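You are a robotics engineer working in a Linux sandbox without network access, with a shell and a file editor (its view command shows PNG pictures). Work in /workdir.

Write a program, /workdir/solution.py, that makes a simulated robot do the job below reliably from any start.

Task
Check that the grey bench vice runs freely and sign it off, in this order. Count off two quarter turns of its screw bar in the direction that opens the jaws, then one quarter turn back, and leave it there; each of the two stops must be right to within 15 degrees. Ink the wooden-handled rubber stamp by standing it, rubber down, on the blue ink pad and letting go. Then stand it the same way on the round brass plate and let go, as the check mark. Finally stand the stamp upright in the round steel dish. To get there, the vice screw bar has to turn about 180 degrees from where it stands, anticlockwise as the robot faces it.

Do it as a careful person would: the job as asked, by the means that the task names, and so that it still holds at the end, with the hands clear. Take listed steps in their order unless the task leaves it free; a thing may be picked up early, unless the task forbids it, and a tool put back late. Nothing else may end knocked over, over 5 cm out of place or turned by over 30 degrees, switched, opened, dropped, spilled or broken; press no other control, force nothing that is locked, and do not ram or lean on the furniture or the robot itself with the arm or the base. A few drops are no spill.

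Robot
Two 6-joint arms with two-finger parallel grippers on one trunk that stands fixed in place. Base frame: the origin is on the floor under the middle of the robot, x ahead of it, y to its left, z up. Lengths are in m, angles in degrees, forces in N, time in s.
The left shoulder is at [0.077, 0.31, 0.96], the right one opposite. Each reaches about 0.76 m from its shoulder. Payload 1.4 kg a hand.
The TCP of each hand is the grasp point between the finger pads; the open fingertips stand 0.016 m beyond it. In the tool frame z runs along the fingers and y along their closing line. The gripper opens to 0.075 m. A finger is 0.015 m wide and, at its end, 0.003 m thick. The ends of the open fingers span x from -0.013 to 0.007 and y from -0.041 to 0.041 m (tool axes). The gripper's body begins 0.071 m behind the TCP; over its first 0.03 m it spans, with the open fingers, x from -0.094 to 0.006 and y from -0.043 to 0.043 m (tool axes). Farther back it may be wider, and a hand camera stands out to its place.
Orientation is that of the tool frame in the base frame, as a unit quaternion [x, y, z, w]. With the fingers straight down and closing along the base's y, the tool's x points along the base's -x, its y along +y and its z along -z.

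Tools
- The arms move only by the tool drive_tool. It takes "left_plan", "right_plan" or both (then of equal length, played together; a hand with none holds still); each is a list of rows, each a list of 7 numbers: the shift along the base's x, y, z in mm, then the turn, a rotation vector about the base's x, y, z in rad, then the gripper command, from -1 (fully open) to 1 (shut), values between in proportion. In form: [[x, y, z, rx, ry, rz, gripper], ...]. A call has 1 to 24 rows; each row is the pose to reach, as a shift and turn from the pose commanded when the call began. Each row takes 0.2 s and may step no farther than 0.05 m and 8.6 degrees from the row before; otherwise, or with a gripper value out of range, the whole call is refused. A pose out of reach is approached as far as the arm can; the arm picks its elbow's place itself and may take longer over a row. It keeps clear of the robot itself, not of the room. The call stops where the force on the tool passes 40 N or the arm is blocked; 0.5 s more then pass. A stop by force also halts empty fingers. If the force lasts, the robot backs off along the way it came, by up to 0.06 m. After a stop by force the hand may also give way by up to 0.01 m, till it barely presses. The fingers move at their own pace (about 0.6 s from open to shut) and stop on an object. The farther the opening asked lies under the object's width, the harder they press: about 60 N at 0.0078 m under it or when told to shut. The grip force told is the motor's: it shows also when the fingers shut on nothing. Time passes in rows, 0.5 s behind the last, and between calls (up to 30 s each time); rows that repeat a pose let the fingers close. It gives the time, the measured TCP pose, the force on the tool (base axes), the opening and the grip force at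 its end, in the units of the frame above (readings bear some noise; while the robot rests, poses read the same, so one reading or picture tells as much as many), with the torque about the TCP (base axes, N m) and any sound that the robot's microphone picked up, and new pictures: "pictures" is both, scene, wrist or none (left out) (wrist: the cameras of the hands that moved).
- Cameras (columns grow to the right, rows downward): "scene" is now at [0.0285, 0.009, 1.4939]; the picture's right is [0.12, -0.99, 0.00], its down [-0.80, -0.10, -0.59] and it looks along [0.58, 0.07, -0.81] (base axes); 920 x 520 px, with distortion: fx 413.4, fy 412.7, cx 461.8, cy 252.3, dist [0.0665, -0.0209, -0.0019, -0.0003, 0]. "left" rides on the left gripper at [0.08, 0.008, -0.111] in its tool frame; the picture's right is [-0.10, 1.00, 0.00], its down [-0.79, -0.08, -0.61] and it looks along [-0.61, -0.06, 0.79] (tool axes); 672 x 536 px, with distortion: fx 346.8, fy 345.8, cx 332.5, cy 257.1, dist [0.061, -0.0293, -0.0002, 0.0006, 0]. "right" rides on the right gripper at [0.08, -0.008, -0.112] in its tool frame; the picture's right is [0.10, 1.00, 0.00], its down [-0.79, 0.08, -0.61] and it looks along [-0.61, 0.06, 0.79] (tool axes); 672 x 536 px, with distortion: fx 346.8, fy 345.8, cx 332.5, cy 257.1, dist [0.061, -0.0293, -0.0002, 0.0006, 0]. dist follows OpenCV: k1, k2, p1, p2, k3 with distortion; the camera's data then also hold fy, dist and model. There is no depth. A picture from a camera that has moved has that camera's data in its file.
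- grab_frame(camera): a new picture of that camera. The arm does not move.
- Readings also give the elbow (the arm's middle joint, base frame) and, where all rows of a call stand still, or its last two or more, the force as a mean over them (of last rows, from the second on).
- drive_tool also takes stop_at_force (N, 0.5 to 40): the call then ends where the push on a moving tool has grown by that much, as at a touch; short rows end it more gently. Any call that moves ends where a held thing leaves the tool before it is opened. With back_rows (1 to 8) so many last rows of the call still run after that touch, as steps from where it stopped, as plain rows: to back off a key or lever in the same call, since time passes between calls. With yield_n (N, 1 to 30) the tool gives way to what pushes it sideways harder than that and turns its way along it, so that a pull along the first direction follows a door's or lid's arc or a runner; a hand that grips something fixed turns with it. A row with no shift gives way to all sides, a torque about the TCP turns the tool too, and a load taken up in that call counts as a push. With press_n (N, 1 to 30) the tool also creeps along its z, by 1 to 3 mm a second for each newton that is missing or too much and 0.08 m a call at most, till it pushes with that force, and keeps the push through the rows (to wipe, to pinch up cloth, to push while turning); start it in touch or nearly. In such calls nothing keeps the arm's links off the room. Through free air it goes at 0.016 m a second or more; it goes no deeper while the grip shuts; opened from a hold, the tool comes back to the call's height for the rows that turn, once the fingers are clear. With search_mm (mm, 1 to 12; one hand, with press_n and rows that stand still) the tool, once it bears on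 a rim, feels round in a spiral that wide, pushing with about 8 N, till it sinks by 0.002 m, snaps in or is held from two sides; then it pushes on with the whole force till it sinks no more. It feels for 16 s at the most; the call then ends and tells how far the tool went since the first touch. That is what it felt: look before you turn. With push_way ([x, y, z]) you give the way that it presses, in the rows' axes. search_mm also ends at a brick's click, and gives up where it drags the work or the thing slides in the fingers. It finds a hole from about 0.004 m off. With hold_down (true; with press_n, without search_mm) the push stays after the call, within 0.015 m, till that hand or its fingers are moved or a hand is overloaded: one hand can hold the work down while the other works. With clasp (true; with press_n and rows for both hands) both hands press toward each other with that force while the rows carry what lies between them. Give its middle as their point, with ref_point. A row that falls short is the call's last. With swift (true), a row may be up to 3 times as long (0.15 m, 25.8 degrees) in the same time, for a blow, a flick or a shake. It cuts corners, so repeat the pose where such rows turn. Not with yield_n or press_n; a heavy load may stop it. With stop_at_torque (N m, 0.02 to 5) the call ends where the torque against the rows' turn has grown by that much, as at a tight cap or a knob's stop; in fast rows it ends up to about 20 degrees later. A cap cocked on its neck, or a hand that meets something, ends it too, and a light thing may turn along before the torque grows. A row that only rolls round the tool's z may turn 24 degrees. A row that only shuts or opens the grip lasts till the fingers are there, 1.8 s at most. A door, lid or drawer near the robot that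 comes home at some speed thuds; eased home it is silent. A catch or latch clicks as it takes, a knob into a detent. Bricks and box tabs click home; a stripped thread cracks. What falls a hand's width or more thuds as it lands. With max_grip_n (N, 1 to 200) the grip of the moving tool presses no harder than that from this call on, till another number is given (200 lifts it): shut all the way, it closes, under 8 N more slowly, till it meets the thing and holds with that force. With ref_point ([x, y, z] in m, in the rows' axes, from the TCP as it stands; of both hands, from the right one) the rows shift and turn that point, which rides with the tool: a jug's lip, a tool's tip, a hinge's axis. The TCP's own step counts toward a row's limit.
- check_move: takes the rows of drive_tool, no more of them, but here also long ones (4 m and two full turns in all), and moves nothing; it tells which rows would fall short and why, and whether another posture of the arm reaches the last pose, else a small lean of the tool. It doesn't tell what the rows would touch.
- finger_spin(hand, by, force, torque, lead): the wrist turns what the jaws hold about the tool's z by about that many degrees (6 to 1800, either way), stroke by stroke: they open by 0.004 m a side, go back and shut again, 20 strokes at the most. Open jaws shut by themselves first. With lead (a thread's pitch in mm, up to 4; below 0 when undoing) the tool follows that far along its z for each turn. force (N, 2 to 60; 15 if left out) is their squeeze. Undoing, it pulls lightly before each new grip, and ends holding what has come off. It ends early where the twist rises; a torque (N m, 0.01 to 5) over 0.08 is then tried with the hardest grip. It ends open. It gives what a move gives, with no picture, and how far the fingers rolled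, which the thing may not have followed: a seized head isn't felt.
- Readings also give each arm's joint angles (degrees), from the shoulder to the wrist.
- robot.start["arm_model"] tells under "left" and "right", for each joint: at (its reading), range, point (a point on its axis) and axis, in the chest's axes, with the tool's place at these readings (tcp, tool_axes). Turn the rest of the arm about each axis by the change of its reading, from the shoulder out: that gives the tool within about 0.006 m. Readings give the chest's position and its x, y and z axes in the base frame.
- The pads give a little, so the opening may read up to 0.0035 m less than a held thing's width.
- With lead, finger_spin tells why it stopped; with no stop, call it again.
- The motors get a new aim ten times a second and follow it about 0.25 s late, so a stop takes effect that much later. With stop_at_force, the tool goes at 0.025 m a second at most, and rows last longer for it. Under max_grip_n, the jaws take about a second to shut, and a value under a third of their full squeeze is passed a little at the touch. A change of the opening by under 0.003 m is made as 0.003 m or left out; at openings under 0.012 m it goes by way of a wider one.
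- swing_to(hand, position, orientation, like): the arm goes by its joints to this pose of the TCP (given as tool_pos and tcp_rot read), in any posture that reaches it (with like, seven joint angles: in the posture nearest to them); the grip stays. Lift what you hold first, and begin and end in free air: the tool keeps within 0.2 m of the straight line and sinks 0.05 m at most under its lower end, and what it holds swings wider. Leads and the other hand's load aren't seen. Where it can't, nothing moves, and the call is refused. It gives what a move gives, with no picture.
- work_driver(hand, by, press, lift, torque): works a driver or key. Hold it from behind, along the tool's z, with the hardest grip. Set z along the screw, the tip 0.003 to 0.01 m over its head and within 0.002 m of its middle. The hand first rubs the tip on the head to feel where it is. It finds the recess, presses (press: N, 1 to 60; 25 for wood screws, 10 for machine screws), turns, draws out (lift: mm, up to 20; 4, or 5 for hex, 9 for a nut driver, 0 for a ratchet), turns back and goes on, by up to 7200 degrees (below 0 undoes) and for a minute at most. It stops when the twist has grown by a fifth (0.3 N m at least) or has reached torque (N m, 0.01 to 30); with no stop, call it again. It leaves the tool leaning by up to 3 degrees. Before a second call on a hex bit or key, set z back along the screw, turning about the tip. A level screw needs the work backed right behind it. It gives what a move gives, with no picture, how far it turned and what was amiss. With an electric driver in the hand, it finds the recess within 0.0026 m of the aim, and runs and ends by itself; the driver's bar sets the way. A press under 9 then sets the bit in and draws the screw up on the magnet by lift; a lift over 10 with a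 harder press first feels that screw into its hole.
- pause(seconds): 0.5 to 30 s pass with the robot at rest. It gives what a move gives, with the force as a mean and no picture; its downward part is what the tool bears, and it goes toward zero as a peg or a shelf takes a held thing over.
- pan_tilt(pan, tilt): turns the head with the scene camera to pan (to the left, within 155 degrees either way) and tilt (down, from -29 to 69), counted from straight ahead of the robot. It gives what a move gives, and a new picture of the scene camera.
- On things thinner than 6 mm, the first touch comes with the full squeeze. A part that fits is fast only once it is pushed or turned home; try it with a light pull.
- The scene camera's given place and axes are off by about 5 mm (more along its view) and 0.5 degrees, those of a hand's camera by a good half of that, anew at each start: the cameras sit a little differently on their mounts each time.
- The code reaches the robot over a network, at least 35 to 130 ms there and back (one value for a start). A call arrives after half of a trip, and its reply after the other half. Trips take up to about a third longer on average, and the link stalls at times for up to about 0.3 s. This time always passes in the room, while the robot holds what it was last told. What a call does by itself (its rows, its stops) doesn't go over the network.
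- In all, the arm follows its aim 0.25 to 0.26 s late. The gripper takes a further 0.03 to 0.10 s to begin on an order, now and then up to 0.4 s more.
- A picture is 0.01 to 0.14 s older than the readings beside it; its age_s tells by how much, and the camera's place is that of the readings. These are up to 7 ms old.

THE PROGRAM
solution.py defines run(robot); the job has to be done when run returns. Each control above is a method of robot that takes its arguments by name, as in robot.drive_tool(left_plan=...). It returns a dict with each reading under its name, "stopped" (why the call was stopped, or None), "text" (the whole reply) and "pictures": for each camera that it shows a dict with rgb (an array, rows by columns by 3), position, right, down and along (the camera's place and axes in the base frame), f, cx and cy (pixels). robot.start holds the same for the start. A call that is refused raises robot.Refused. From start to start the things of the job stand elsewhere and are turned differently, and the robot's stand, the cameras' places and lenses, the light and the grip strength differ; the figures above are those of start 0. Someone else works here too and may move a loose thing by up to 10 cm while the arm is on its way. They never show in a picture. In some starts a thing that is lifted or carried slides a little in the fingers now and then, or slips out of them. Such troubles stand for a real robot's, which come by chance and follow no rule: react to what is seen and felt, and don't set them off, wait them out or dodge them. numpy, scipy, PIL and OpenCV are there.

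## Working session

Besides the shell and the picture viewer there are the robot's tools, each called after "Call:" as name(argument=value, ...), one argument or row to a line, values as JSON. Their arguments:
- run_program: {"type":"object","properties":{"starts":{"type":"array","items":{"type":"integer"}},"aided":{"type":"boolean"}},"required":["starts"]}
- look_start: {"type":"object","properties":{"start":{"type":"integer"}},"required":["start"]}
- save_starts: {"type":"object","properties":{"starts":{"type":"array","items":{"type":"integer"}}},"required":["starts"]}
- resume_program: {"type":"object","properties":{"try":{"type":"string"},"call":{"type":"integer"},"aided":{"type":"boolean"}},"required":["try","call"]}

Start 0 reads:
time_s: 0.0
left_tool_pos: [0.357, 0.4958, 0.8886]
left_tcp_rot: [-0.001, 1.0, 0.006, 0.002]
left_contact_force: [-0.6, 0.0, -0.2]
left_moment: [0.0, -0.03, 0.01]
left_finger_gap: 0.0749
left_grip_force: 0.1
left_joint angles: [-29.6, 28.7, 0.0, 89.5, 61.3, 90.5, -29.6]
left_elbow: [0.187, 0.3721, 1.192]
right_tool_pos: [0.3974, -0.3, 0.8851]
right_tcp_rot: [0.0, 1.0, 0.004, 0.001]
right_contact_force: [-0.4, -0.1, 0.4]
right_moment: [0.02, 0.03, 0.01]
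right_finger_gap: 0.0749
right_grip_force: 0.0
right_joint angles: [-0.2, 26.7, 0.0, 93.3, 59.9, 89.6, -0.2]
right_elbow: [0.1991, -0.3001, 1.1959]
chest position: [-0.0, -0.0, 0.9598]
chest axes: [[1.0, 0.0, 0.0], [0.0, 1.0, 0.0], [0.0, 0.0, 1.0]]
head pan, tilt: [6.9, 54.1]
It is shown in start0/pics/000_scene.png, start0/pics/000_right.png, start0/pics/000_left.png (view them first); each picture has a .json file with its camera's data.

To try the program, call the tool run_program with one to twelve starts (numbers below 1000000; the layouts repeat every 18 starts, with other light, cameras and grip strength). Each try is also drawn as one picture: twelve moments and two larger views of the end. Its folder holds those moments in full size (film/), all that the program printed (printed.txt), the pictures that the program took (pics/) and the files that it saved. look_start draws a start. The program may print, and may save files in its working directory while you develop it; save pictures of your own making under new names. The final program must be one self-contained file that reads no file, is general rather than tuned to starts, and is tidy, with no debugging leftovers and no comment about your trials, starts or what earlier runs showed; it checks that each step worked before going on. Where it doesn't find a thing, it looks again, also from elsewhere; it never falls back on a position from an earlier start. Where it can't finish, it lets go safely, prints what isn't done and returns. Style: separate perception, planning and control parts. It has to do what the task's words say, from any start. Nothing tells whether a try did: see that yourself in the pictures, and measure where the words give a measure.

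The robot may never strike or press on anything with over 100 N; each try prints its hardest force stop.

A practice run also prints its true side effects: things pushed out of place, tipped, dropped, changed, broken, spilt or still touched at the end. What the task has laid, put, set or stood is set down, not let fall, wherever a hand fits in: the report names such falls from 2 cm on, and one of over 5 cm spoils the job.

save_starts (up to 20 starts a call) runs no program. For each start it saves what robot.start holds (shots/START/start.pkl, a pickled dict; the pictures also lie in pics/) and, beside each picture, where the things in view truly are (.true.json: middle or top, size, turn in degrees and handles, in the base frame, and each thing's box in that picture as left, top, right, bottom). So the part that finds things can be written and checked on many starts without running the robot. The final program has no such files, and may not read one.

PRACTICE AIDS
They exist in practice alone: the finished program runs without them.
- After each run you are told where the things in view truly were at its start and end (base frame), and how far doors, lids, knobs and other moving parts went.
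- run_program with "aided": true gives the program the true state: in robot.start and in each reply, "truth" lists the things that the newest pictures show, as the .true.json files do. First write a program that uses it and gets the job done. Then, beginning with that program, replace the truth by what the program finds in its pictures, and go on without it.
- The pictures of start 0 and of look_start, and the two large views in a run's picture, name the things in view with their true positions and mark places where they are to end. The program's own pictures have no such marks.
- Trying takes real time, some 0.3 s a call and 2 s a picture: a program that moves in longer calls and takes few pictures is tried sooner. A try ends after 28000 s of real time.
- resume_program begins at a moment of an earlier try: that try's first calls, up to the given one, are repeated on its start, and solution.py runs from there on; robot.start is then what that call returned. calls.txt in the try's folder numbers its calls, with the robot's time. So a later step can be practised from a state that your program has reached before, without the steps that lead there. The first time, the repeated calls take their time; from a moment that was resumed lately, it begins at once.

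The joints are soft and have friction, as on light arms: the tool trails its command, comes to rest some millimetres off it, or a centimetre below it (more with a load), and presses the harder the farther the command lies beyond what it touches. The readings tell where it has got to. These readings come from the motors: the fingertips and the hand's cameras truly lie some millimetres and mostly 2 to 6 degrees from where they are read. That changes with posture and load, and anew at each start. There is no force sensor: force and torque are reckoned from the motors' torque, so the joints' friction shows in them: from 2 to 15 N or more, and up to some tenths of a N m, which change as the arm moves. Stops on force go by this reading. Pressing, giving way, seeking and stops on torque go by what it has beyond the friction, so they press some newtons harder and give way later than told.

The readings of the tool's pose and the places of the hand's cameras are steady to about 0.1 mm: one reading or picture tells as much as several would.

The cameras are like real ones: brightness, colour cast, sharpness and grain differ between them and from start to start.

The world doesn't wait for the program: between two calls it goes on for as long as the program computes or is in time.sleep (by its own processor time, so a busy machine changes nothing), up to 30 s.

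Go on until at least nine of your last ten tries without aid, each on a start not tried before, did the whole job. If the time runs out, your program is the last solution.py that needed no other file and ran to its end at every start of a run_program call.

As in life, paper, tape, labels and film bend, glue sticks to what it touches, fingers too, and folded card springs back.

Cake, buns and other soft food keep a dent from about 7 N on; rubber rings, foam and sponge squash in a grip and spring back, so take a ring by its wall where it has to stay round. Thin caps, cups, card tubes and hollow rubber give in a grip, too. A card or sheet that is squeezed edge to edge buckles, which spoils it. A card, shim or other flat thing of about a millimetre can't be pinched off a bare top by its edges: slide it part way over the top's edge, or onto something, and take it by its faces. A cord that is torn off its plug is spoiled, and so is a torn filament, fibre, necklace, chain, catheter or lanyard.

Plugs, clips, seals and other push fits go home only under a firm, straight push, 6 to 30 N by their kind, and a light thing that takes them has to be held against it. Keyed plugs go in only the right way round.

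```bash
cd /workdir; ls -laR . | head -50; cat start0/pics/*.json; nproc; free -g; python3 -c "import cv2, scipy, numpy; print(cv2.__version__, scipy.__version__, numpy.__version__)"; pip list 2>/dev/null
```

```text
.:
total 16
drwxr-xr-x  4 agent agent 4096 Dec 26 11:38 .
drwxr-xr-x 22 root  root  4096 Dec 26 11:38 ..
drwxr-xr-x  2 agent agent 4096 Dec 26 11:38 pics
drwxr-xr-x  3 agent agent 4096 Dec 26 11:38 start0

./pics:
total 8
drwxr-xr-x 2 agent agent 4096 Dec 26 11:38 .
drwxr-xr-x 4 agent agent 4096 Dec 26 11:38 ..

./start0:
total 12
drwxr-xr-x 3 agent agent 4096 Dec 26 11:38 .
drwxr-xr-x 4 agent agent 4096 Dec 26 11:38 ..
drwxr-xr-x 2 agent agent 4096 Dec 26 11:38 pics

./start0/pics:
total 1684
drwxr-xr-x 2 agent agent   4096 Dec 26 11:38 .
drwxr-xr-x 3 agent agent   4096 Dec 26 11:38 ..
-rw-r--r-- 1 agent agent    277 Jan  1  1970 000_left.json
-rw-r--r-- 1 agent agent 464446 Jan  1  1970 000_left.png
-rw-r--r-- 1 agent agent    274 Jan  1  1970 000_right.json
-rw-r--r-- 1 agent agent 439887 Jan  1  1970 000_right.png
-rw-r--r-- 1 agent agent    277 Jan  1  1970 000_scene.json
-rw-r--r-- 1 agent agent 790685 Jan  1  1970 000_scene.png
{"position": [0.2768, 0.5023, 0.9998], "right": [0.0969, 0.9952, 0.0128], "down": [0.7847, -0.0844, 0.6141], "along": [0.6123, -0.0494, -0.7891], "f": 346.8, "cx": 332.5, "cy": 257.1, "fy": 345.8, "dist": [0.061, -0.0293, -0.0002, 0.0006, 0], "model": "radial", "age_s": 0.039}{"position": [0.3173, -0.31, 0.9961], "right": [-0.0979, 0.9951, 0.0068], "down": [0.7859, 0.0731, 0.614], "along": [0.6106, 0.0655, -0.7892], "f": 346.8, "cx": 332.5, "cy": 257.1, "fy": 345.8, "dist": [0.061, -0.0293, -0.0002, 0.0006, 0], "model": "radial", "age_s": 0.032}{"position": [0.0285, 0.009, 1.4939], "right": [0.1204, -0.9927, 0.0], "down": [-0.8045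, -0.0976, -0.5859], "along": [0.5816, 0.0705, -0.8104], "f": 413.4, "cx": 461.8, "cy": 252.3, "fy": 412.7, "dist": [0.0665, -0.0209, -0.0019, -0.0003, 0], "model": "radial", "age_s": 0.015}2
               total        used        free      shared  buff/cache   available
Mem:               3           0           3           0           0           3
Swap:              0           0           0
4.12.0 1.16.1 2.3.5
```

View /workdir/start0/pics/000_scene.png

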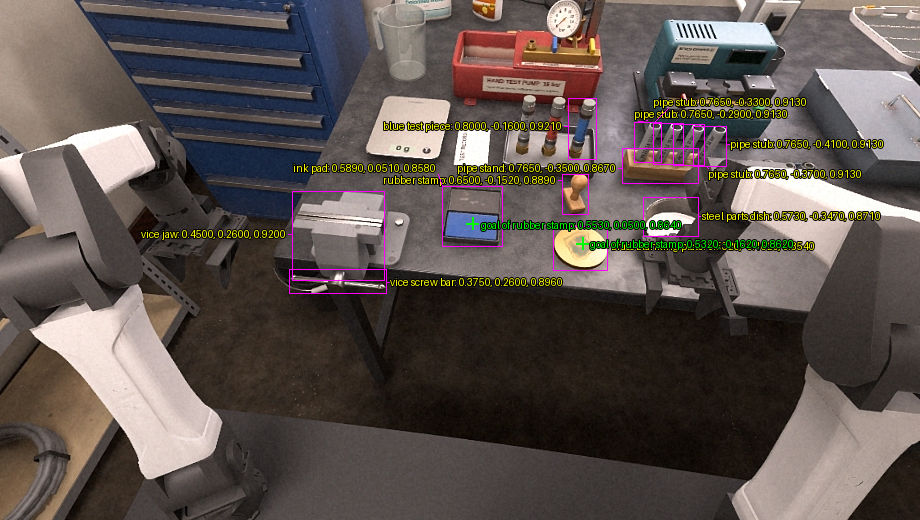

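View /workdir/start0/pics/000_right.png

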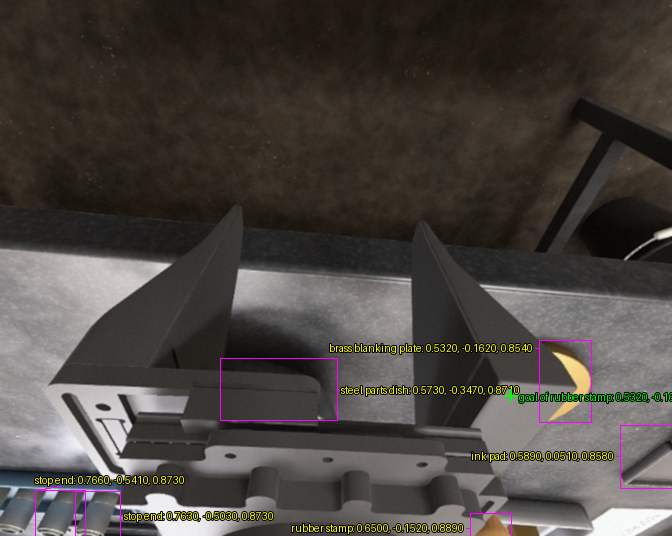

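View /workdir/start0/pics/000_left.png

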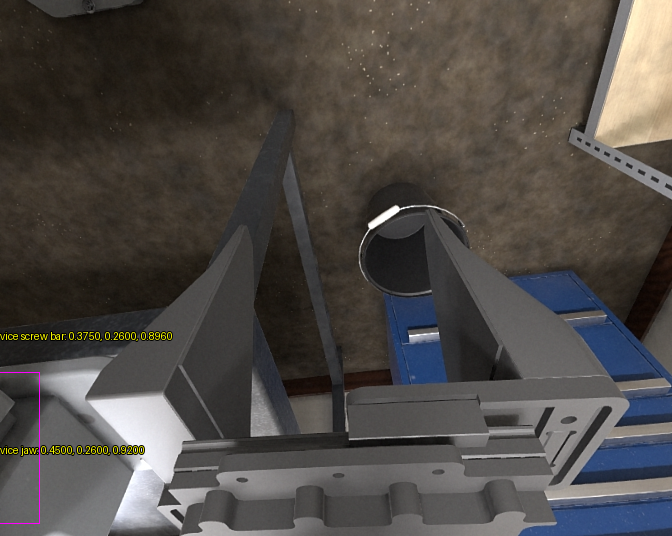

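Call:
save_starts(
  starts=[0,1,2,3,4,5,6,7,8,9,10,11,12,13,14,15,16,17],
)

```text
shots/0: start.pkl, pics/000_scene.true.json, pics/000_right.true.json, pics/000_left.true.json
shots/1: start.pkl, pics/000_scene.true.json, pics/000_right.true.json, pics/000_left.true.json
shots/2: start.pkl, pics/000_scene.true.json, pics/000_right.true.json, pics/000_left.true.json
shots/3: start.pkl, pics/000_scene.true.json, pics/000_right.true.json, pics/000_left.true.json
shots/4: start.pkl, pics/000_scene.true.json, pics/000_right.true.json, pics/000_left.true.json
shots/5: start.pkl, pics/000_scene.true.json, pics/000_right.true.json, pics/000_left.true.json
shots/6: start.pkl, pics/000_scene.true.json, pics/000_right.true.json, pics/000_left.true.json
shots/7: start.pkl, pics/000_scene.true.json, pics/000_right.true.json, pics/000_left.true.json
shots/8: start.pkl, pics/000_scene.true.json, pics/000_right.true.json, pics/000_left.true.json
shots/9: start.pkl, pics/000_scene.true.json, pics/000_right.true.json, pics/000_left.true.json
shots/10: start.pkl, pics/000_scene.true.json, pics/000_right.true.json, pics/000_left.true.json
shots/11: start.pkl, pics/000_scene.true.json, pics/000_right.true.json, pics/000_left.true.json
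shots/12: start.pkl, pics/000_scene.true.json, pics/000_right.true.json, pics/000_left.true.json
shots/13: start.pkl, pics/000_scene.true.json, pics/000_right.true.json, pics/000_left.true.json
shots/14: start.pkl, pics/000_scene.true.json, pics/000_right.true.json, pics/000_left.true.json
shots/15: start.pkl, pics/000_scene.true.json, pics/000_right.true.json, pics/000_left.true.json
shots/16: start.pkl, pics/000_scene.true.json, pics/000_right.true.json, pics/000_left.true.json
shots/17: start.pkl, pics/000_scene.true.json, pics/000_right.true.json, pics/000_left.true.json
```

```bash
cd /workdir; ls shots/0 shots/0/pics; cat shots/0/pics/000_scene.true.json; echo; python3 -c "
import pickle, numpy as np
d=pickle.load(open('shots/0/start.pkl','rb'))
for k,v in d.items():
    if k=='pictures':
        for c,p in v.items(): print(c,{a:(b.shape if hasattr(b,'shape') else b) for a,b in p.items()})
    else: print(k, repr(v))
"
```

```text
shots/0:
pics
start.pkl

shots/0/pics:
000_left.json
000_left.png
000_left.true.json
000_right.json
000_right.png
000_right.true.json
000_scene.json
000_scene.png
000_scene.true.json
{"time_s": 0.0, "things": [{"name": "vice screw bar", "centre": [0.375, 0.26, 0.896], "handles": [[0.373, 0.26, 0.896]], "moves": "turns", "axis": [-1.0, 0.0, 0.0], "pivot": [0.391, 0.26, 0.896], "now": 0.0, "shut_open": [0.0, 200.0], "box": [289, 269, 386, 293]}, {"name": "rubber stamp", "centre": [0.65, -0.152, 0.889], "size": [0.062, 0.032, 0.078], "yaw": 17.0, "tilt": 0, "foot_top_z": [0.85, 0.928], "handles": [[0.65, -0.152, 0.911]], "box": [562, 174, 588, 214]}, {"name": "ink pad", "top": [0.553, 0.05, 0.864], "size": [0.096, 0.058], "yaw": -89.0}, {"name": "brass blanking plate", "centre": [0.532, -0.162, 0.854], "size": [0.1, 0.1, 0.009], "yaw": -84.0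, "tilt": 0, "foot_top_z": [0.85, 0.859], "box": [553, 226, 607, 270]}, {"name": "steel parts dish", "centre": [0.573, -0.347, 0.871], "size": [0.15, 0.146, 0.042], "yaw": 150.0, "tilt": 0, "foot_top_z": [0.85, 0.892], "box": [643, 197, 698, 236]}, {"name": "vice jaw", "centre": [0.45, 0.26, 0.92], "moves": "slides", "axis": [-1.0, 0.0, 0.0], "now": 0.0, "shut_open": [0.0, 0.08], "box": [292, 191, 384, 280]}, {"name": "pipe stub", "centre": [0.765, -0.29, 0.913], "size": [0.022, 0.022, 0.11], "yaw": -90.0, "tilt": 0, "foot_top_z": [0.858, 0.968], "box": [634, 122, 661, 162]}, {"name": "pipe stub", "centre": [0.765, -0.33, 0.913], "size": [0.022, 0.022, 0.11], "yaw": -105.0, "tilt": 0, "foot_top_z": [0.858, 0.968], "box": [653, 123, 683, 164]}, {"name": "pipe stand", "centre": [0.765, -0.35, 0.867], "size": [0.17, 0.056, 0.035], "yaw": -90.0, "tilt": 0, "foot_top_z": [0.85, 0.885], "box": [622, 148, 698, 183]}, {"name": "pipe stub", "centre": [0.765, -0.37, 0.913], "size": [0.022, 0.022, 0.11], "yaw": -120.0, "tilt": 0, "foot_top_z": [0.858, 0.968], "box": [673, 124, 704, 165]}, {"name": "pipe stub", "centre": [0.765, -0.41, 0.913], "size": [0.022, 0.022, 0.11], "yaw": -135.0, "tilt": 0, "foot_top_z": [0.858, 0.968], "box": [693, 126, 726, 166]}, {"name": "ink pad", "centre": [0.589, 0.051, 0.858], "size": [0.11, 0.144, 0.016], "yaw": -89.0, "tilt": 0, "foot_top_z": [0.85, 0.866], "box": [442, 186, 502, 246]}, {"name": "stop end", "centre": [0.763, -0.503, 0.873], "size": [0.026, 0.026, 0.038], "yaw": -90.0, "tilt": 0, "foot_top_z": [0.854, 0.891]}, {"name": "blue test piece", "centre": [0.8, -0.16, 0.921], "size": [0.031, 0.027, 0.134], "yaw": -50.0, "tilt": 0, "foot_top_z": [0.854, 0.988], "box": [568, 98, 596, 159]}, {"name": "stop end", "centre": [0.766, -0.541, 0.873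], "size": [0.026, 0.026, 0.038], "yaw": -50.0, "tilt": 0, "foot_top_z": [0.854, 0.891]}]}
stopped None
text 'time_s: 0.0\nleft_tool_pos: [0.357, 0.4958, 0.8886]\nleft_tcp_rot: [-0.001, 1.0, 0.006, 0.002]\nleft_contact_force: [-0.6, 0.0, -0.2]\nleft_moment: [0.0, -0.03, 0.01]\nleft_finger_gap: 0.0749\nleft_grip_force: 0.1\nleft_joint angles: [-29.6, 28.7, 0.0, 89.5, 61.3, 90.5, -29.6]\nleft_elbow: [0.187, 0.3721, 1.192]\nright_tool_pos: [0.3974, -0.3, 0.8851]\nright_tcp_rot: [0.0, 1.0, 0.004, 0.001]\nright_contact_force: [-0.4, -0.1, 0.4]\nright_moment: [0.02, 0.03, 0.01]\nright_finger_gap: 0.0749\nright_grip_force: 0.0\nright_joint angles: [-0.2, 26.7, 0.0, 93.3, 59.9, 89.6, -0.2]\nright_elbow: [0.1991, -0.3001, 1.1959]\nchest position: [-0.0, -0.0, 0.9598]\nchest axes: [[1.0, 0.0, 0.0], [0.0, 1.0, 0.0], [0.0, 0.0, 1.0]]\nhead pan, tilt: [6.9, 54.1]'
time_s 0.0
left_tool_pos [0.357, 0.4958, 0.8886]
left_tcp_rot [-0.001, 1.0, 0.006, 0.002]
left_contact_force [-0.6, 0.0, -0.2]
left_moment [0.0, -0.03, 0.01]
left_finger_gap 0.0749
left_grip_force 0.1
left_joint angles [-29.6, 28.7, 0.0, 89.5, 61.3, 90.5, -29.6]
left_elbow [0.187, 0.3721, 1.192]
right_tool_pos [0.3974, -0.3, 0.8851]
right_tcp_rot [0.0, 1.0, 0.004, 0.001]
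right_contact_force [-0.4, -0.1, 0.4]
right_moment [0.02, 0.03, 0.01]
right_finger_gap 0.0749
right_grip_force 0.0
right_joint angles [-0.2, 26.7, 0.0, 93.3, 59.9, 89.6, -0.2]
right_elbow [0.1991, -0.3001, 1.1959]
chest position [-0.0, -0.0, 0.9598]
chest axes [[1.0, 0.0, 0.0], [0.0, 1.0, 0.0], [0.0, 0.0, 1.0]]
head pan, tilt [6.9, 54.1]
scene {'position': (3,), 'right': (3,), 'down': (3,), 'along': (3,), 'f': 413.4, 'cx': 461.8, 'cy': 252.3, 'fy': 412.7, 'dist': (5,), 'model': 'radial', 'age_s': 0.015, 'rgb': (520, 920, 3)}
right {'position': (3,), 'right': (3,), 'down': (3,), 'along': (3,), 'f': 346.8, 'cx': 332.5, 'cy': 257.1, 'fy': 345.8, 'dist': (5,), 'model': 'radial', 'age_s': 0.032, 'rgb': (536, 672, 3)}
left {'position': (3,), 'right': (3,), 'down': (3,), 'along': (3,), 'f': 346.8, 'cx': 332.5, 'cy': 257.1, 'fy': 345.8, 'dist': (5,), 'model': 'radial', 'age_s': 0.039, 'rgb': (536, 672, 3)}
arm_model {'left': {'at': [-29.63, 28.66, 0.0, 89.45, 61.32, 90.51, -29.56], 'range': [[-148.0, 173.0], [-88.0, 118.0], [0.0, 0.0], [2.0, 175.0], [-88.0, 88.0], [2.0, 178.0], [-118.0, 118.0]], 'point': [[0.06, 0.3, -0.0409], [0.0774, 0.3099, 0.0], [0.0774, 0.3099, 0.0], [0.1874, 0.3725, 0.2317], [0.3999, 0.4933, 0.1691], [0.4348, 0.5132, 0.0955], [0.4006, 0.4941, 0.0599]], 'axis': [[0.0, 0.0, -1.0], [-0.4944, 0.8693, 0.0], [0.0, 0.0, 0.0], [-0.4944, 0.8693, 0.0], [-0.4944, 0.8693, 0.0], [0.8692, 0.4943, 0.0099], [-0.0042, -0.0126, 0.9999]], 'slides': [False, False, False, False, False, False, False], 'tcp': [0.3572, 0.4957, -0.0713], 'tool_axes': [[-1.0, -0.0011, -0.0042], [-0.0012, 0.9999, 0.0126], [0.0042, 0.0126, -0.9999]]}, 'right': {'at': [-0.19, 26.74, 0.0, 93.26, 59.88, 89.6, -0.24], 'range': [[-148.0, 173.0], [-88.0, 118.0], [0.0, 0.0], [2.0, 175.0], [-88.0, 88.0], [2.0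, 178.0], [-118.0, 118.0]], 'point': [[0.06, -0.3, -0.0409], [0.08, -0.3, 0.0], [0.08, -0.3, 0.0], [0.1988, -0.3004, 0.2358], [0.4409, -0.3013, 0.1652], [0.4806, -0.3014, 0.0913], [0.4412, -0.301, 0.0559]], 'axis': [[0.0, 0.0, 1.0], [0.0034, 1.0, 0.0], [0.0, 0.0, 0.0], [0.0034, 1.0, 0.0], [0.0034, 1.0, 0.0], [-1.0, 0.0034, -0.0021], [0.0022, 0.0069, -1.0]], 'slides': [False, False, False, False, False, False, False], 'tcp': [0.3975, -0.3002, -0.0751], 'tool_axes': [[-1.0, -0.0008, -0.0022], [-0.0008, 1.0, 0.0069], [0.0022, 0.0069, -1.0]]}}
```

```bash
cd /workdir; cat > summ.py <<'E'
import pickle, json, numpy as np, cv2
ims=[]
for s in range(18):
    d=pickle.load(open(f'shots/{s}/start.pkl','rb'))
    t=json.load(open(f'shots/{s}/pics/000_scene.true.json'))['things']
    print('==',s,d['left_tool_pos'],d['right_tool_pos'],d['head pan, tilt'],d['chest position'],d['pictures']['scene']['position'])
    for x in t:
        if x['name'] in('vice screw bar','rubber stamp','ink pad','brass blanking plate','steel parts dish','vice jaw'):
            print('   ',{k:v for k,v in x.items() if k not in('box','moves','tilt')})
    ims.append(d['pictures']['scene']['rgb'][...,::-1])
for k in range(3):
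    g=np.vstack([np.hstack(ims[k*6+2*r:k*6+2*r+2]) for r in range(3)])
    cv2.imwrite(f'pics/sheet{k}.png',g)
E
python3 summ.py
```

```text
== 0 [0.357, 0.4958, 0.8886] [0.3974, -0.3, 0.8851] [6.9, 54.1] [-0.0, -0.0, 0.9598] [0.0285 0.009  1.4939]
    {'name': 'vice screw bar', 'centre': [0.375, 0.26, 0.896], 'handles': [[0.373, 0.26, 0.896]], 'axis': [-1.0, 0.0, 0.0], 'pivot': [0.391, 0.26, 0.896], 'now': 0.0, 'shut_open': [0.0, 200.0]}
    {'name': 'rubber stamp', 'centre': [0.65, -0.152, 0.889], 'size': [0.062, 0.032, 0.078], 'yaw': 17.0, 'foot_top_z': [0.85, 0.928], 'handles': [[0.65, -0.152, 0.911]]}
    {'name': 'ink pad', 'top': [0.553, 0.05, 0.864], 'size': [0.096, 0.058], 'yaw': -89.0}
    {'name': 'brass blanking plate', 'centre': [0.532, -0.162, 0.854], 'size': [0.1, 0.1, 0.009], 'yaw': -84.0, 'foot_top_z': [0.85, 0.859]}
    {'name': 'steel parts dish', 'centre': [0.573, -0.347, 0.871], 'size': [0.15, 0.146, 0.042], 'yaw': 150.0, 'foot_top_z': [0.85, 0.892]}
    {'name': 'vice jaw', 'centre': [0.45, 0.26, 0.92], 'axis': [-1.0, 0.0, 0.0], 'now': 0.0, 'shut_open': [0.0, 0.08]}
    {'name': 'ink pad', 'centre': [0.589, 0.051, 0.858], 'size': [0.11, 0.144, 0.016], 'yaw': -89.0, 'foot_top_z': [0.85, 0.866]}
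== 1 [0.3986, 0.3013, 0.885] [0.3068, -0.2997, 0.8842] [-17.5, 49.0] [-0.0, 0.0001, 0.9601] [ 0.0305 -0.0242  1.5008]
    {'name': 'vice screw bar', 'centre': [0.325, 0.16, 0.896], 'handles': [[0.323, 0.16, 0.896]], 'axis': [-1.0, 0.0, 0.0], 'pivot': [0.341, 0.16, 0.896], 'now': 0.0, 'shut_open': [0.0, 200.0]}
    {'name': 'rubber stamp', 'centre': [0.621, -0.193, 0.889], 'size': [0.062, 0.032, 0.078], 'yaw': 84.0, 'foot_top_z': [0.85, 0.928], 'handles': [[0.621, -0.193, 0.911]]}
    {'name': 'ink pad', 'top': [0.547, 0.006, 0.864], 'size': [0.096, 0.058], 'yaw': 110.0}
    {'name': 'brass blanking plate', 'centre': [0.48, -0.168, 0.854], 'size': [0.1, 0.1, 0.009], 'yaw': -161.0, 'foot_top_z': [0.85, 0.859]}
    {'name': 'steel parts dish', 'centre': [0.471, -0.353, 0.871], 'size': [0.15, 0.146, 0.042], 'yaw': 65.0, 'foot_top_z': [0.85, 0.892]}
    {'name': 'vice jaw', 'centre': [0.4, 0.16, 0.92], 'axis': [-1.0, 0.0, 0.0], 'now': 0.0, 'shut_open': [0.0, 0.08]}
    {'name': 'ink pad', 'centre': [0.513, -0.007, 0.858], 'size': [0.11, 0.144, 0.016], 'yaw': 110.0, 'foot_top_z': [0.85, 0.866]}
== 2 [0.3508, 0.5017, 0.8886] [0.3978, -0.3006, 0.8846] [10.9, 57.0] [0.0, 0.0001, 0.96] [0.0246 0.0136 1.4902]
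    {'name': 'vice screw bar', 'centre': [0.375, 0.21, 0.896], 'handles': [[0.373, 0.21, 0.896]], 'axis': [-1.0, 0.0, 0.0], 'pivot': [0.391, 0.21, 0.896], 'now': -0.0, 'shut_open': [0.0, 200.0]}
    {'name': 'rubber stamp', 'centre': [0.654, -0.11, 0.889], 'size': [0.062, 0.032, 0.078], 'yaw': 178.0, 'foot_top_z': [0.85, 0.928], 'handles': [[0.654, -0.11, 0.911]]}
    {'name': 'ink pad', 'top': [0.524, 0.037, 0.864], 'size': [0.096, 0.058], 'yaw': -63.0}
    {'name': 'brass blanking plate', 'centre': [0.482, -0.108, 0.854], 'size': [0.1, 0.1, 0.009], 'yaw': 167.0, 'foot_top_z': [0.85, 0.859]}
    {'name': 'steel parts dish', 'centre': [0.591, -0.286, 0.871], 'size': [0.15, 0.146, 0.042], 'yaw': 77.0, 'foot_top_z': [0.85, 0.892]}
    {'name': 'vice jaw', 'centre': [0.45, 0.21, 0.92], 'axis': [-1.0, 0.0, 0.0], 'now': -0.0, 'shut_open': [0.0, 0.08]}
    {'name': 'ink pad', 'centre': [0.556, 0.054, 0.858], 'size': [0.11, 0.144, 0.016], 'yaw': -63.0, 'foot_top_z': [0.85, 0.866]}
== 3 [0.3976, 0.3036, 0.885] [0.3051, -0.2999, 0.8838] [-15.6, 61.4] [-0.0, 0.0001, 0.9599] [ 0.0183 -0.0179  1.4848]
    {'name': 'vice screw bar', 'centre': [0.325, 0.16, 0.896], 'handles': [[0.323, 0.16, 0.896]], 'axis': [-1.0, 0.0, 0.0], 'pivot': [0.341, 0.16, 0.896], 'now': 0.0, 'shut_open': [0.0, 200.0]}
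    {'name': 'rubber stamp', 'centre': [0.608, -0.16, 0.889], 'size': [0.062, 0.032, 0.078], 'yaw': -152.0, 'foot_top_z': [0.85, 0.928], 'handles': [[0.608, -0.16, 0.911]]}
    {'name': 'ink pad', 'top': [0.485, 0.011, 0.864], 'size': [0.096, 0.058], 'yaw': -81.0}
    {'name': 'brass blanking plate', 'centre': [0.486, -0.157, 0.854], 'size': [0.1, 0.1, 0.009], 'yaw': -117.0, 'foot_top_z': [0.85, 0.859]}
    {'name': 'steel parts dish', 'centre': [0.489, -0.361, 0.871], 'size': [0.15, 0.146, 0.042], 'yaw': 110.0, 'foot_top_z': [0.85, 0.892]}
    {'name': 'vice jaw', 'centre': [0.4, 0.16, 0.92], 'axis': [-1.0, 0.0, 0.0], 'now': 0.0, 'shut_open': [0.0, 0.08]}
    {'name': 'ink pad', 'centre': [0.521, 0.017, 0.858], 'size': [0.11, 0.144, 0.016], 'yaw': -81.0, 'foot_top_z': [0.85, 0.866]}
== 4 [0.3702, 0.4769, 0.8884] [0.3974, -0.2991, 0.8848] [-11.0, 56.2] [-0.0001, -0.0001, 0.96] [ 0.0255 -0.0139  1.4912]
    {'name': 'vice screw bar', 'centre': [0.375, 0.21, 0.896], 'handles': [[0.373, 0.21, 0.896]], 'axis': [-1.0, 0.0, 0.0], 'pivot': [0.391, 0.21, 0.896], 'now': 0.0, 'shut_open': [0.0, 200.0]}
    {'name': 'rubber stamp', 'centre': [0.656, -0.2, 0.889], 'size': [0.062, 0.032, 0.078], 'yaw': -32.0, 'foot_top_z': [0.85, 0.928], 'handles': [[0.656, -0.2, 0.911]]}
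    {'name': 'ink pad', 'top': [0.536, -0.006, 0.864], 'size': [0.096, 0.058], 'yaw': -47.0}
    {'name': 'brass blanking plate', 'centre': [0.532, -0.138, 0.854], 'size': [0.1, 0.1, 0.009], 'yaw': -91.0, 'foot_top_z': [0.85, 0.859]}
    {'name': 'steel parts dish', 'centre': [0.612, -0.404, 0.871], 'size': [0.15, 0.146, 0.042], 'yaw': -167.0, 'foot_top_z': [0.85, 0.892]}
    {'name': 'vice jaw', 'centre': [0.45, 0.21, 0.92], 'axis': [-1.0, 0.0, 0.0], 'now': 0.0, 'shut_open': [0.0, 0.08]}
    {'name': 'ink pad', 'centre': [0.563, 0.019, 0.858], 'size': [0.11, 0.144, 0.016], 'yaw': -47.0, 'foot_top_z': [0.85, 0.866]}
== 5 [0.3294, 0.5336, 0.8937] [0.4, -0.3011, 0.8897] [-1.7, 48.7] [-0.0, -0.0001, 0.96] [ 0.0344 -0.0024  1.5012]
    {'name': 'vice screw bar', 'centre': [0.425, 0.31, 0.896], 'handles': [[0.423, 0.31, 0.896]], 'axis': [-1.0, 0.0, 0.0], 'pivot': [0.441, 0.31, 0.896], 'now': 0.0, 'shut_open': [0.0, 200.0]}
    {'name': 'rubber stamp', 'centre': [0.699, -0.118, 0.889], 'size': [0.062, 0.032, 0.078], 'yaw': 160.0, 'foot_top_z': [0.85, 0.928], 'handles': [[0.699, -0.118, 0.911]]}
    {'name': 'ink pad', 'top': [0.662, 0.1, 0.864], 'size': [0.096, 0.058], 'yaw': -2.0}
    {'name': 'brass blanking plate', 'centre': [0.575, -0.025, 0.854], 'size': [0.1, 0.1, 0.009], 'yaw': 81.0, 'foot_top_z': [0.85, 0.859]}
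    {'name': 'steel parts dish', 'centre': [0.544, -0.272, 0.871], 'size': [0.15, 0.146, 0.042], 'yaw': -90.0, 'foot_top_z': [0.85, 0.892]}
    {'name': 'vice jaw', 'centre': [0.5, 0.31, 0.92], 'axis': [-1.0, 0.0, 0.0], 'now': 0.0, 'shut_open': [0.0, 0.08]}
== 6 [0.3636, 0.4857, 0.8916] [0.3944, -0.2986, 0.8846] [-4.7, 41.9] [0.0001, -0.0002, 0.9599] [ 0.04   -0.0071  1.5111]
    {'name': 'vice screw bar', 'centre': [0.375, 0.21, 0.896], 'handles': [[0.373, 0.21, 0.896]], 'axis': [-1.0, 0.0, 0.0], 'pivot': [0.391, 0.21, 0.896], 'now': 0.0, 'shut_open': [0.0, 200.0]}
    {'name': 'rubber stamp', 'centre': [0.671, -0.166, 0.889], 'size': [0.062, 0.032, 0.078], 'yaw': 61.0, 'foot_top_z': [0.85, 0.928], 'handles': [[0.671, -0.166, 0.911]]}
    {'name': 'ink pad', 'top': [0.521, 0.02, 0.864], 'size': [0.096, 0.058], 'yaw': -89.0}
    {'name': 'brass blanking plate', 'centre': [0.556, -0.125, 0.854], 'size': [0.1, 0.1, 0.009], 'yaw': 0.0, 'foot_top_z': [0.85, 0.859]}
    {'name': 'steel parts dish', 'centre': [0.624, -0.394, 0.871], 'size': [0.15, 0.146, 0.042], 'yaw': -151.0, 'foot_top_z': [0.85, 0.892]}
    {'name': 'vice jaw', 'centre': [0.45, 0.21, 0.92], 'axis': [-1.0, 0.0, 0.0], 'now': 0.0, 'shut_open': [0.0, 0.08]}
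    {'name': 'ink pad', 'centre': [0.557, 0.021, 0.858], 'size': [0.11, 0.144, 0.016], 'yaw': -89.0, 'foot_top_z': [0.85, 0.866]}
== 7 [0.378, 0.4085, 0.8853] [0.3997, -0.2994, 0.8843] [-13.1, 58.6] [-0.0001, 0.0001, 0.9601] [ 0.0222 -0.0159  1.4882]
    {'name': 'vice screw bar', 'centre': [0.325, 0.21, 0.896], 'handles': [[0.323, 0.21, 0.896]], 'axis': [-1.0, 0.0, 0.0], 'pivot': [0.341, 0.21, 0.896], 'now': 0.0, 'shut_open': [0.0, 200.0]}
    {'name': 'rubber stamp', 'centre': [0.619, -0.079, 0.889], 'size': [0.062, 0.032, 0.078], 'yaw': 149.0, 'foot_top_z': [0.85, 0.928], 'handles': [[0.619, -0.079, 0.911]]}
    {'name': 'ink pad', 'top': [0.431, 0.001, 0.864], 'size': [0.096, 0.058], 'yaw': -94.0}
    {'name': 'brass blanking plate', 'centre': [0.5, -0.141, 0.854], 'size': [0.1, 0.1, 0.009], 'yaw': -16.0, 'foot_top_z': [0.85, 0.859]}
    {'name': 'steel parts dish', 'centre': [0.528, -0.32, 0.871], 'size': [0.15, 0.146, 0.042], 'yaw': 39.0, 'foot_top_z': [0.85, 0.892]}
    {'name': 'vice jaw', 'centre': [0.4, 0.21, 0.92], 'axis': [-1.0, 0.0, 0.0], 'now': 0.0, 'shut_open': [0.0, 0.08]}
    {'name': 'ink pad', 'centre': [0.467, -0.002, 0.858], 'size': [0.11, 0.144, 0.016], 'yaw': -94.0, 'foot_top_z': [0.85, 0.866]}
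== 8 [0.3987, 0.3033, 0.8852] [0.3937, -0.2977, 0.8843] [-15.1, 61.1] [0.0002, 0.0001, 0.9598] [ 0.0188 -0.0175  1.4852]
    {'name': 'vice screw bar', 'centre': [0.325, 0.16, 0.896], 'handles': [[0.323, 0.16, 0.896]], 'axis': [-1.0, 0.0, 0.0], 'pivot': [0.341, 0.16, 0.896], 'now': 0.0, 'shut_open': [0.0, 200.0]}
    {'name': 'rubber stamp', 'centre': [0.599, -0.179, 0.889], 'size': [0.062, 0.032, 0.078], 'yaw': -156.0, 'foot_top_z': [0.85, 0.928], 'handles': [[0.599, -0.179, 0.911]]}
    {'name': 'ink pad', 'top': [0.44, -0.026, 0.864], 'size': [0.096, 0.058], 'yaw': -92.0}
    {'name': 'brass blanking plate', 'centre': [0.447, -0.179, 0.854], 'size': [0.1, 0.1, 0.009], 'yaw': 101.0, 'foot_top_z': [0.85, 0.859]}
    {'name': 'steel parts dish', 'centre': [0.581, -0.423, 0.871], 'size': [0.15, 0.146, 0.042], 'yaw': -3.0, 'foot_top_z': [0.85, 0.892]}
    {'name': 'vice jaw', 'centre': [0.4, 0.16, 0.92], 'axis': [-1.0, 0.0, 0.0], 'now': 0.0, 'shut_open': [0.0, 0.08]}
    {'name': 'ink pad', 'centre': [0.476, -0.027, 0.858], 'size': [0.11, 0.144, 0.016], 'yaw': -92.0, 'foot_top_z': [0.85, 0.866]}
== 9 [0.397, 0.3009, 0.8865] [0.3984, -0.3026, 0.8857] [-5.7, 60.0] [0.0001, 0.0001, 0.9599] [ 0.0221 -0.0068  1.4866]
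    {'name': 'vice screw bar', 'centre': [0.325, 0.16, 0.896], 'handles': [[0.323, 0.16, 0.896]], 'axis': [-1.0, 0.0, 0.0], 'pivot': [0.341, 0.16, 0.896], 'now': 0.0, 'shut_open': [0.0, 200.0]}
    {'name': 'rubber stamp', 'centre': [0.548, -0.207, 0.889], 'size': [0.062, 0.032, 0.078], 'yaw': -140.0, 'foot_top_z': [0.85, 0.928], 'handles': [[0.548, -0.207, 0.911]]}
    {'name': 'ink pad', 'top': [0.506, -0.03, 0.864], 'size': [0.096, 0.058], 'yaw': 65.0}
    {'name': 'brass blanking plate', 'centre': [0.439, -0.197, 0.854], 'size': [0.1, 0.1, 0.009], 'yaw': 73.0, 'foot_top_z': [0.85, 0.859]}
    {'name': 'steel parts dish', 'centre': [0.497, -0.379, 0.871], 'size': [0.15, 0.146, 0.042], 'yaw': 7.0, 'foot_top_z': [0.85, 0.892]}
    {'name': 'vice jaw', 'centre': [0.4, 0.16, 0.92], 'axis': [-1.0, 0.0, 0.0], 'now': 0.0, 'shut_open': [0.0, 0.08]}
    {'name': 'ink pad', 'centre': [0.473, -0.015, 0.858], 'size': [0.11, 0.144, 0.016], 'yaw': 65.0, 'foot_top_z': [0.85, 0.866]}
== 10 [0.3786, 0.4081, 0.886] [0.3066, -0.3001, 0.8841] [-2.2, 51.3] [0.0, 0.0001, 0.96] [ 0.0334 -0.0031  1.4957]
    {'name': 'vice screw bar', 'centre': [0.325, 0.21, 0.896], 'handles': [[0.323, 0.21, 0.896]], 'axis': [-1.0, 0.0, 0.0], 'pivot': [0.341, 0.21, 0.896], 'now': 0.0, 'shut_open': [0.0, 200.0]}
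    {'name': 'rubber stamp', 'centre': [0.632, -0.049, 0.889], 'size': [0.062, 0.032, 0.078], 'yaw': 79.0, 'foot_top_z': [0.85, 0.928], 'handles': [[0.632, -0.049, 0.911]]}
    {'name': 'ink pad', 'top': [0.498, 0.054, 0.864], 'size': [0.096, 0.058], 'yaw': -89.0}
    {'name': 'brass blanking plate', 'centre': [0.475, -0.116, 0.854], 'size': [0.1, 0.1, 0.009], 'yaw': -108.0, 'foot_top_z': [0.85, 0.859]}
    {'name': 'steel parts dish', 'centre': [0.489, -0.305, 0.871], 'size': [0.15, 0.146, 0.042], 'yaw': -27.0, 'foot_top_z': [0.85, 0.892]}
    {'name': 'vice jaw', 'centre': [0.4, 0.21, 0.92], 'axis': [-1.0, 0.0, 0.0], 'now': 0.0, 'shut_open': [0.0, 0.08]}
    {'name': 'ink pad', 'centre': [0.534, 0.055, 0.858], 'size': [0.11, 0.144, 0.016], 'yaw': -89.0, 'foot_top_z': [0.85, 0.866]}
== 11 [0.3789, 0.4071, 0.8865] [0.3983, -0.3023, 0.8847] [2.9, 56.0] [-0.0001, 0.0002, 0.9598] [0.0269 0.0037 1.4914]
    {'name': 'vice screw bar', 'centre': [0.325, 0.21, 0.896], 'handles': [[0.323, 0.21, 0.896]], 'axis': [-1.0, 0.0, 0.0], 'pivot': [0.341, 0.21, 0.896], 'now': 0.0, 'shut_open': [0.0, 200.0]}
    {'name': 'rubber stamp', 'centre': [0.589, -0.136, 0.889], 'size': [0.062, 0.032, 0.078], 'yaw': 90.0, 'foot_top_z': [0.85, 0.928], 'handles': [[0.589, -0.136, 0.911]]}
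    {'name': 'ink pad', 'top': [0.512, 0.047, 0.864], 'size': [0.096, 0.058], 'yaw': -65.0}
    {'name': 'brass blanking plate', 'centre': [0.499, -0.105, 0.854], 'size': [0.1, 0.1, 0.009], 'yaw': 180.0, 'foot_top_z': [0.85, 0.859]}
    {'name': 'steel parts dish', 'centre': [0.554, -0.384, 0.871], 'size': [0.15, 0.146, 0.042], 'yaw': 174.0, 'foot_top_z': [0.85, 0.892]}
    {'name': 'vice jaw', 'centre': [0.4, 0.21, 0.92], 'axis': [-1.0, 0.0, 0.0], 'now': 0.0, 'shut_open': [0.0, 0.08]}
    {'name': 'ink pad', 'centre': [0.545, 0.062, 0.858], 'size': [0.11, 0.144, 0.016], 'yaw': -65.0, 'foot_top_z': [0.85, 0.866]}
== 12 [0.3779, 0.409, 0.8856] [0.3076, -0.3005, 0.8845] [-2.0, 49.0] [-0.0002, 0.0001, 0.96] [ 0.0341 -0.0028  1.5008]
    {'name': 'vice screw bar', 'centre': [0.325, 0.21, 0.896], 'handles': [[0.323, 0.21, 0.896]], 'axis': [-1.0, 0.0, 0.0], 'pivot': [0.341, 0.21, 0.896], 'now': 0.0, 'shut_open': [0.0, 200.0]}
    {'name': 'rubber stamp', 'centre': [0.618, -0.155, 0.889], 'size': [0.062, 0.032, 0.078], 'yaw': 4.0, 'foot_top_z': [0.85, 0.928], 'handles': [[0.618, -0.155, 0.911]]}
    {'name': 'ink pad', 'top': [0.588, 0.064, 0.864], 'size': [0.096, 0.058], 'yaw': 132.0}
    {'name': 'brass blanking plate', 'centre': [0.496, -0.129, 0.854], 'size': [0.1, 0.1, 0.009], 'yaw': 4.0, 'foot_top_z': [0.85, 0.859]}
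    {'name': 'steel parts dish', 'centre': [0.477, -0.32, 0.871], 'size': [0.15, 0.146, 0.042], 'yaw': 122.0, 'foot_top_z': [0.85, 0.892]}
    {'name': 'vice jaw', 'centre': [0.4, 0.21, 0.92], 'axis': [-1.0, 0.0, 0.0], 'now': 0.0, 'shut_open': [0.0, 0.08]}
    {'name': 'ink pad', 'centre': [0.561, 0.04, 0.858], 'size': [0.11, 0.144, 0.016], 'yaw': 132.0, 'foot_top_z': [0.85, 0.866]}
== 13 [0.3801, 0.4104, 0.886] [0.3968, -0.2998, 0.8851] [-4.5, 53.9] [-0.0002, 0.0, 0.9599] [ 0.0291 -0.0058  1.4942]
    {'name': 'vice screw bar', 'centre': [0.325, 0.21, 0.896], 'handles': [[0.323, 0.21, 0.896]], 'axis': [-1.0, 0.0, 0.0], 'pivot': [0.341, 0.21, 0.896], 'now': 0.0, 'shut_open': [0.0, 200.0]}
    {'name': 'rubber stamp', 'centre': [0.616, -0.096, 0.889], 'size': [0.062, 0.032, 0.078], 'yaw': -72.0, 'foot_top_z': [0.85, 0.928], 'handles': [[0.616, -0.096, 0.911]]}
    {'name': 'ink pad', 'top': [0.488, 0.023, 0.864], 'size': [0.096, 0.058], 'yaw': -61.0}
    {'name': 'brass blanking plate', 'centre': [0.503, -0.113, 0.854], 'size': [0.1, 0.1, 0.009], 'yaw': -92.0, 'foot_top_z': [0.85, 0.859]}
    {'name': 'steel parts dish', 'centre': [0.503, -0.294, 0.871], 'size': [0.15, 0.146, 0.042], 'yaw': 74.0, 'foot_top_z': [0.85, 0.892]}
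    {'name': 'vice jaw', 'centre': [0.4, 0.21, 0.92], 'axis': [-1.0, 0.0, 0.0], 'now': 0.0, 'shut_open': [0.0, 0.08]}
    {'name': 'ink pad', 'centre': [0.52, 0.04, 0.858], 'size': [0.11, 0.144, 0.016], 'yaw': -61.0, 'foot_top_z': [0.85, 0.866]}
== 14 [0.3302, 0.5253, 0.8869] [0.3981, -0.3027, 0.8844] [11.2, 53.8] [-0.0, 0.0001, 0.9601] [0.0281 0.0147 1.4943]
    {'name': 'vice screw bar', 'centre': [0.375, 0.26, 0.896], 'handles': [[0.373, 0.26, 0.896]], 'axis': [-1.0, 0.0, 0.0], 'pivot': [0.391, 0.26, 0.896], 'now': 0.0, 'shut_open': [0.0, 200.0]}
    {'name': 'rubber stamp', 'centre': [0.662, -0.05, 0.889], 'size': [0.062, 0.032, 0.078], 'yaw': -50.0, 'foot_top_z': [0.85, 0.928], 'handles': [[0.662, -0.05, 0.911]]}
    {'name': 'ink pad', 'top': [0.642, 0.076, 0.864], 'size': [0.096, 0.058], 'yaw': 48.0}
    {'name': 'brass blanking plate', 'centre': [0.497, -0.078, 0.854], 'size': [0.1, 0.1, 0.009], 'yaw': 177.0, 'foot_top_z': [0.85, 0.859]}
    {'name': 'steel parts dish', 'centre': [0.569, -0.239, 0.871], 'size': [0.15, 0.146, 0.042], 'yaw': -9.0, 'foot_top_z': [0.85, 0.892]}
    {'name': 'vice jaw', 'centre': [0.45, 0.26, 0.92], 'axis': [-1.0, 0.0, 0.0], 'now': 0.0, 'shut_open': [0.0, 0.08]}
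== 15 [0.3802, 0.4069, 0.886] [0.3978, -0.3032, 0.8844] [0.7, 58.2] [-0.0001, 0.0001, 0.9601] [2.4500e-02 8.0000e-04 1.4886e+00]
    {'name': 'vice screw bar', 'centre': [0.325, 0.21, 0.896], 'handles': [[0.323, 0.21, 0.896]], 'axis': [-1.0, 0.0, 0.0], 'pivot': [0.341, 0.21, 0.896], 'now': 0.0, 'shut_open': [0.0, 200.0]}
    {'name': 'rubber stamp', 'centre': [0.62, -0.084, 0.889], 'size': [0.062, 0.032, 0.078], 'yaw': 64.0, 'foot_top_z': [0.85, 0.928], 'handles': [[0.62, -0.084, 0.911]]}
    {'name': 'ink pad', 'top': [0.539, 0.005, 0.864], 'size': [0.096, 0.058], 'yaw': 87.0}
    {'name': 'brass blanking plate', 'centre': [0.487, -0.137, 0.854], 'size': [0.1, 0.1, 0.009], 'yaw': 93.0, 'foot_top_z': [0.85, 0.859]}
    {'name': 'steel parts dish', 'centre': [0.52, -0.321, 0.871], 'size': [0.15, 0.146, 0.042], 'yaw': 135.0, 'foot_top_z': [0.85, 0.892]}
    {'name': 'vice jaw', 'centre': [0.4, 0.21, 0.92], 'axis': [-1.0, 0.0, 0.0], 'now': 0.0, 'shut_open': [0.0, 0.08]}
    {'name': 'ink pad', 'centre': [0.503, 0.007, 0.858], 'size': [0.11, 0.144, 0.016], 'yaw': 87.0, 'foot_top_z': [0.85, 0.866]}
== 16 [0.3774, 0.4089, 0.8864] [0.3056, -0.3001, 0.8841] [-14.3, 59.7] [-0.0002, 0.0, 0.9599] [ 0.0207 -0.017   1.4869]
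    {'name': 'vice screw bar', 'centre': [0.325, 0.21, 0.896], 'handles': [[0.323, 0.21, 0.896]], 'axis': [-1.0, 0.0, 0.0], 'pivot': [0.341, 0.21, 0.896], 'now': 0.0, 'shut_open': [0.0, 200.0]}
    {'name': 'rubber stamp', 'centre': [0.583, -0.124, 0.889], 'size': [0.062, 0.032, 0.078], 'yaw': 77.0, 'foot_top_z': [0.85, 0.928], 'handles': [[0.583, -0.124, 0.911]]}
    {'name': 'ink pad', 'top': [0.48, 0.025, 0.864], 'size': [0.096, 0.058], 'yaw': -75.0}
    {'name': 'brass blanking plate', 'centre': [0.46, -0.12, 0.854], 'size': [0.1, 0.1, 0.009], 'yaw': -90.0, 'foot_top_z': [0.85, 0.859]}
    {'name': 'steel parts dish', 'centre': [0.478, -0.273, 0.871], 'size': [0.15, 0.146, 0.042], 'yaw': 166.0, 'foot_top_z': [0.85, 0.892]}
    {'name': 'vice jaw', 'centre': [0.4, 0.21, 0.92], 'axis': [-1.0, 0.0, 0.0], 'now': 0.0, 'shut_open': [0.0, 0.08]}
    {'name': 'ink pad', 'centre': [0.515, 0.034, 0.858], 'size': [0.11, 0.144, 0.016], 'yaw': -75.0, 'foot_top_z': [0.85, 0.866]}
== 17 [0.3784, 0.4088, 0.8864] [0.3981, -0.3008, 0.8843] [9.1, 55.8] [0.0003, 0.0001, 0.9601] [0.0263 0.0116 1.4916]
    {'name': 'vice screw bar', 'centre': [0.325, 0.21, 0.896], 'handles': [[0.323, 0.21, 0.896]], 'axis': [-1.0, 0.0, 0.0], 'pivot': [0.341, 0.21, 0.896], 'now': 0.0, 'shut_open': [0.0, 200.0]}
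    {'name': 'rubber stamp', 'centre': [0.612, -0.06, 0.889], 'size': [0.062, 0.032, 0.078], 'yaw': -174.0, 'foot_top_z': [0.85, 0.928], 'handles': [[0.612, -0.06, 0.911]]}
    {'name': 'ink pad', 'top': [0.431, 0.017, 0.864], 'size': [0.096, 0.058], 'yaw': -64.0}
    {'name': 'brass blanking plate', 'centre': [0.449, -0.152, 0.854], 'size': [0.1, 0.1, 0.009], 'yaw': 57.0, 'foot_top_z': [0.85, 0.859]}
    {'name': 'steel parts dish', 'centre': [0.576, -0.331, 0.871], 'size': [0.15, 0.146, 0.042], 'yaw': 92.0, 'foot_top_z': [0.85, 0.892]}
    {'name': 'vice jaw', 'centre': [0.4, 0.21, 0.92], 'axis': [-1.0, 0.0, 0.0], 'now': 0.0, 'shut_open': [0.0, 0.08]}
    {'name': 'ink pad', 'centre': [0.464, 0.033, 0.858], 'size': [0.11, 0.144, 0.016], 'yaw': -64.0, 'foot_top_z': [0.85, 0.866]}
```

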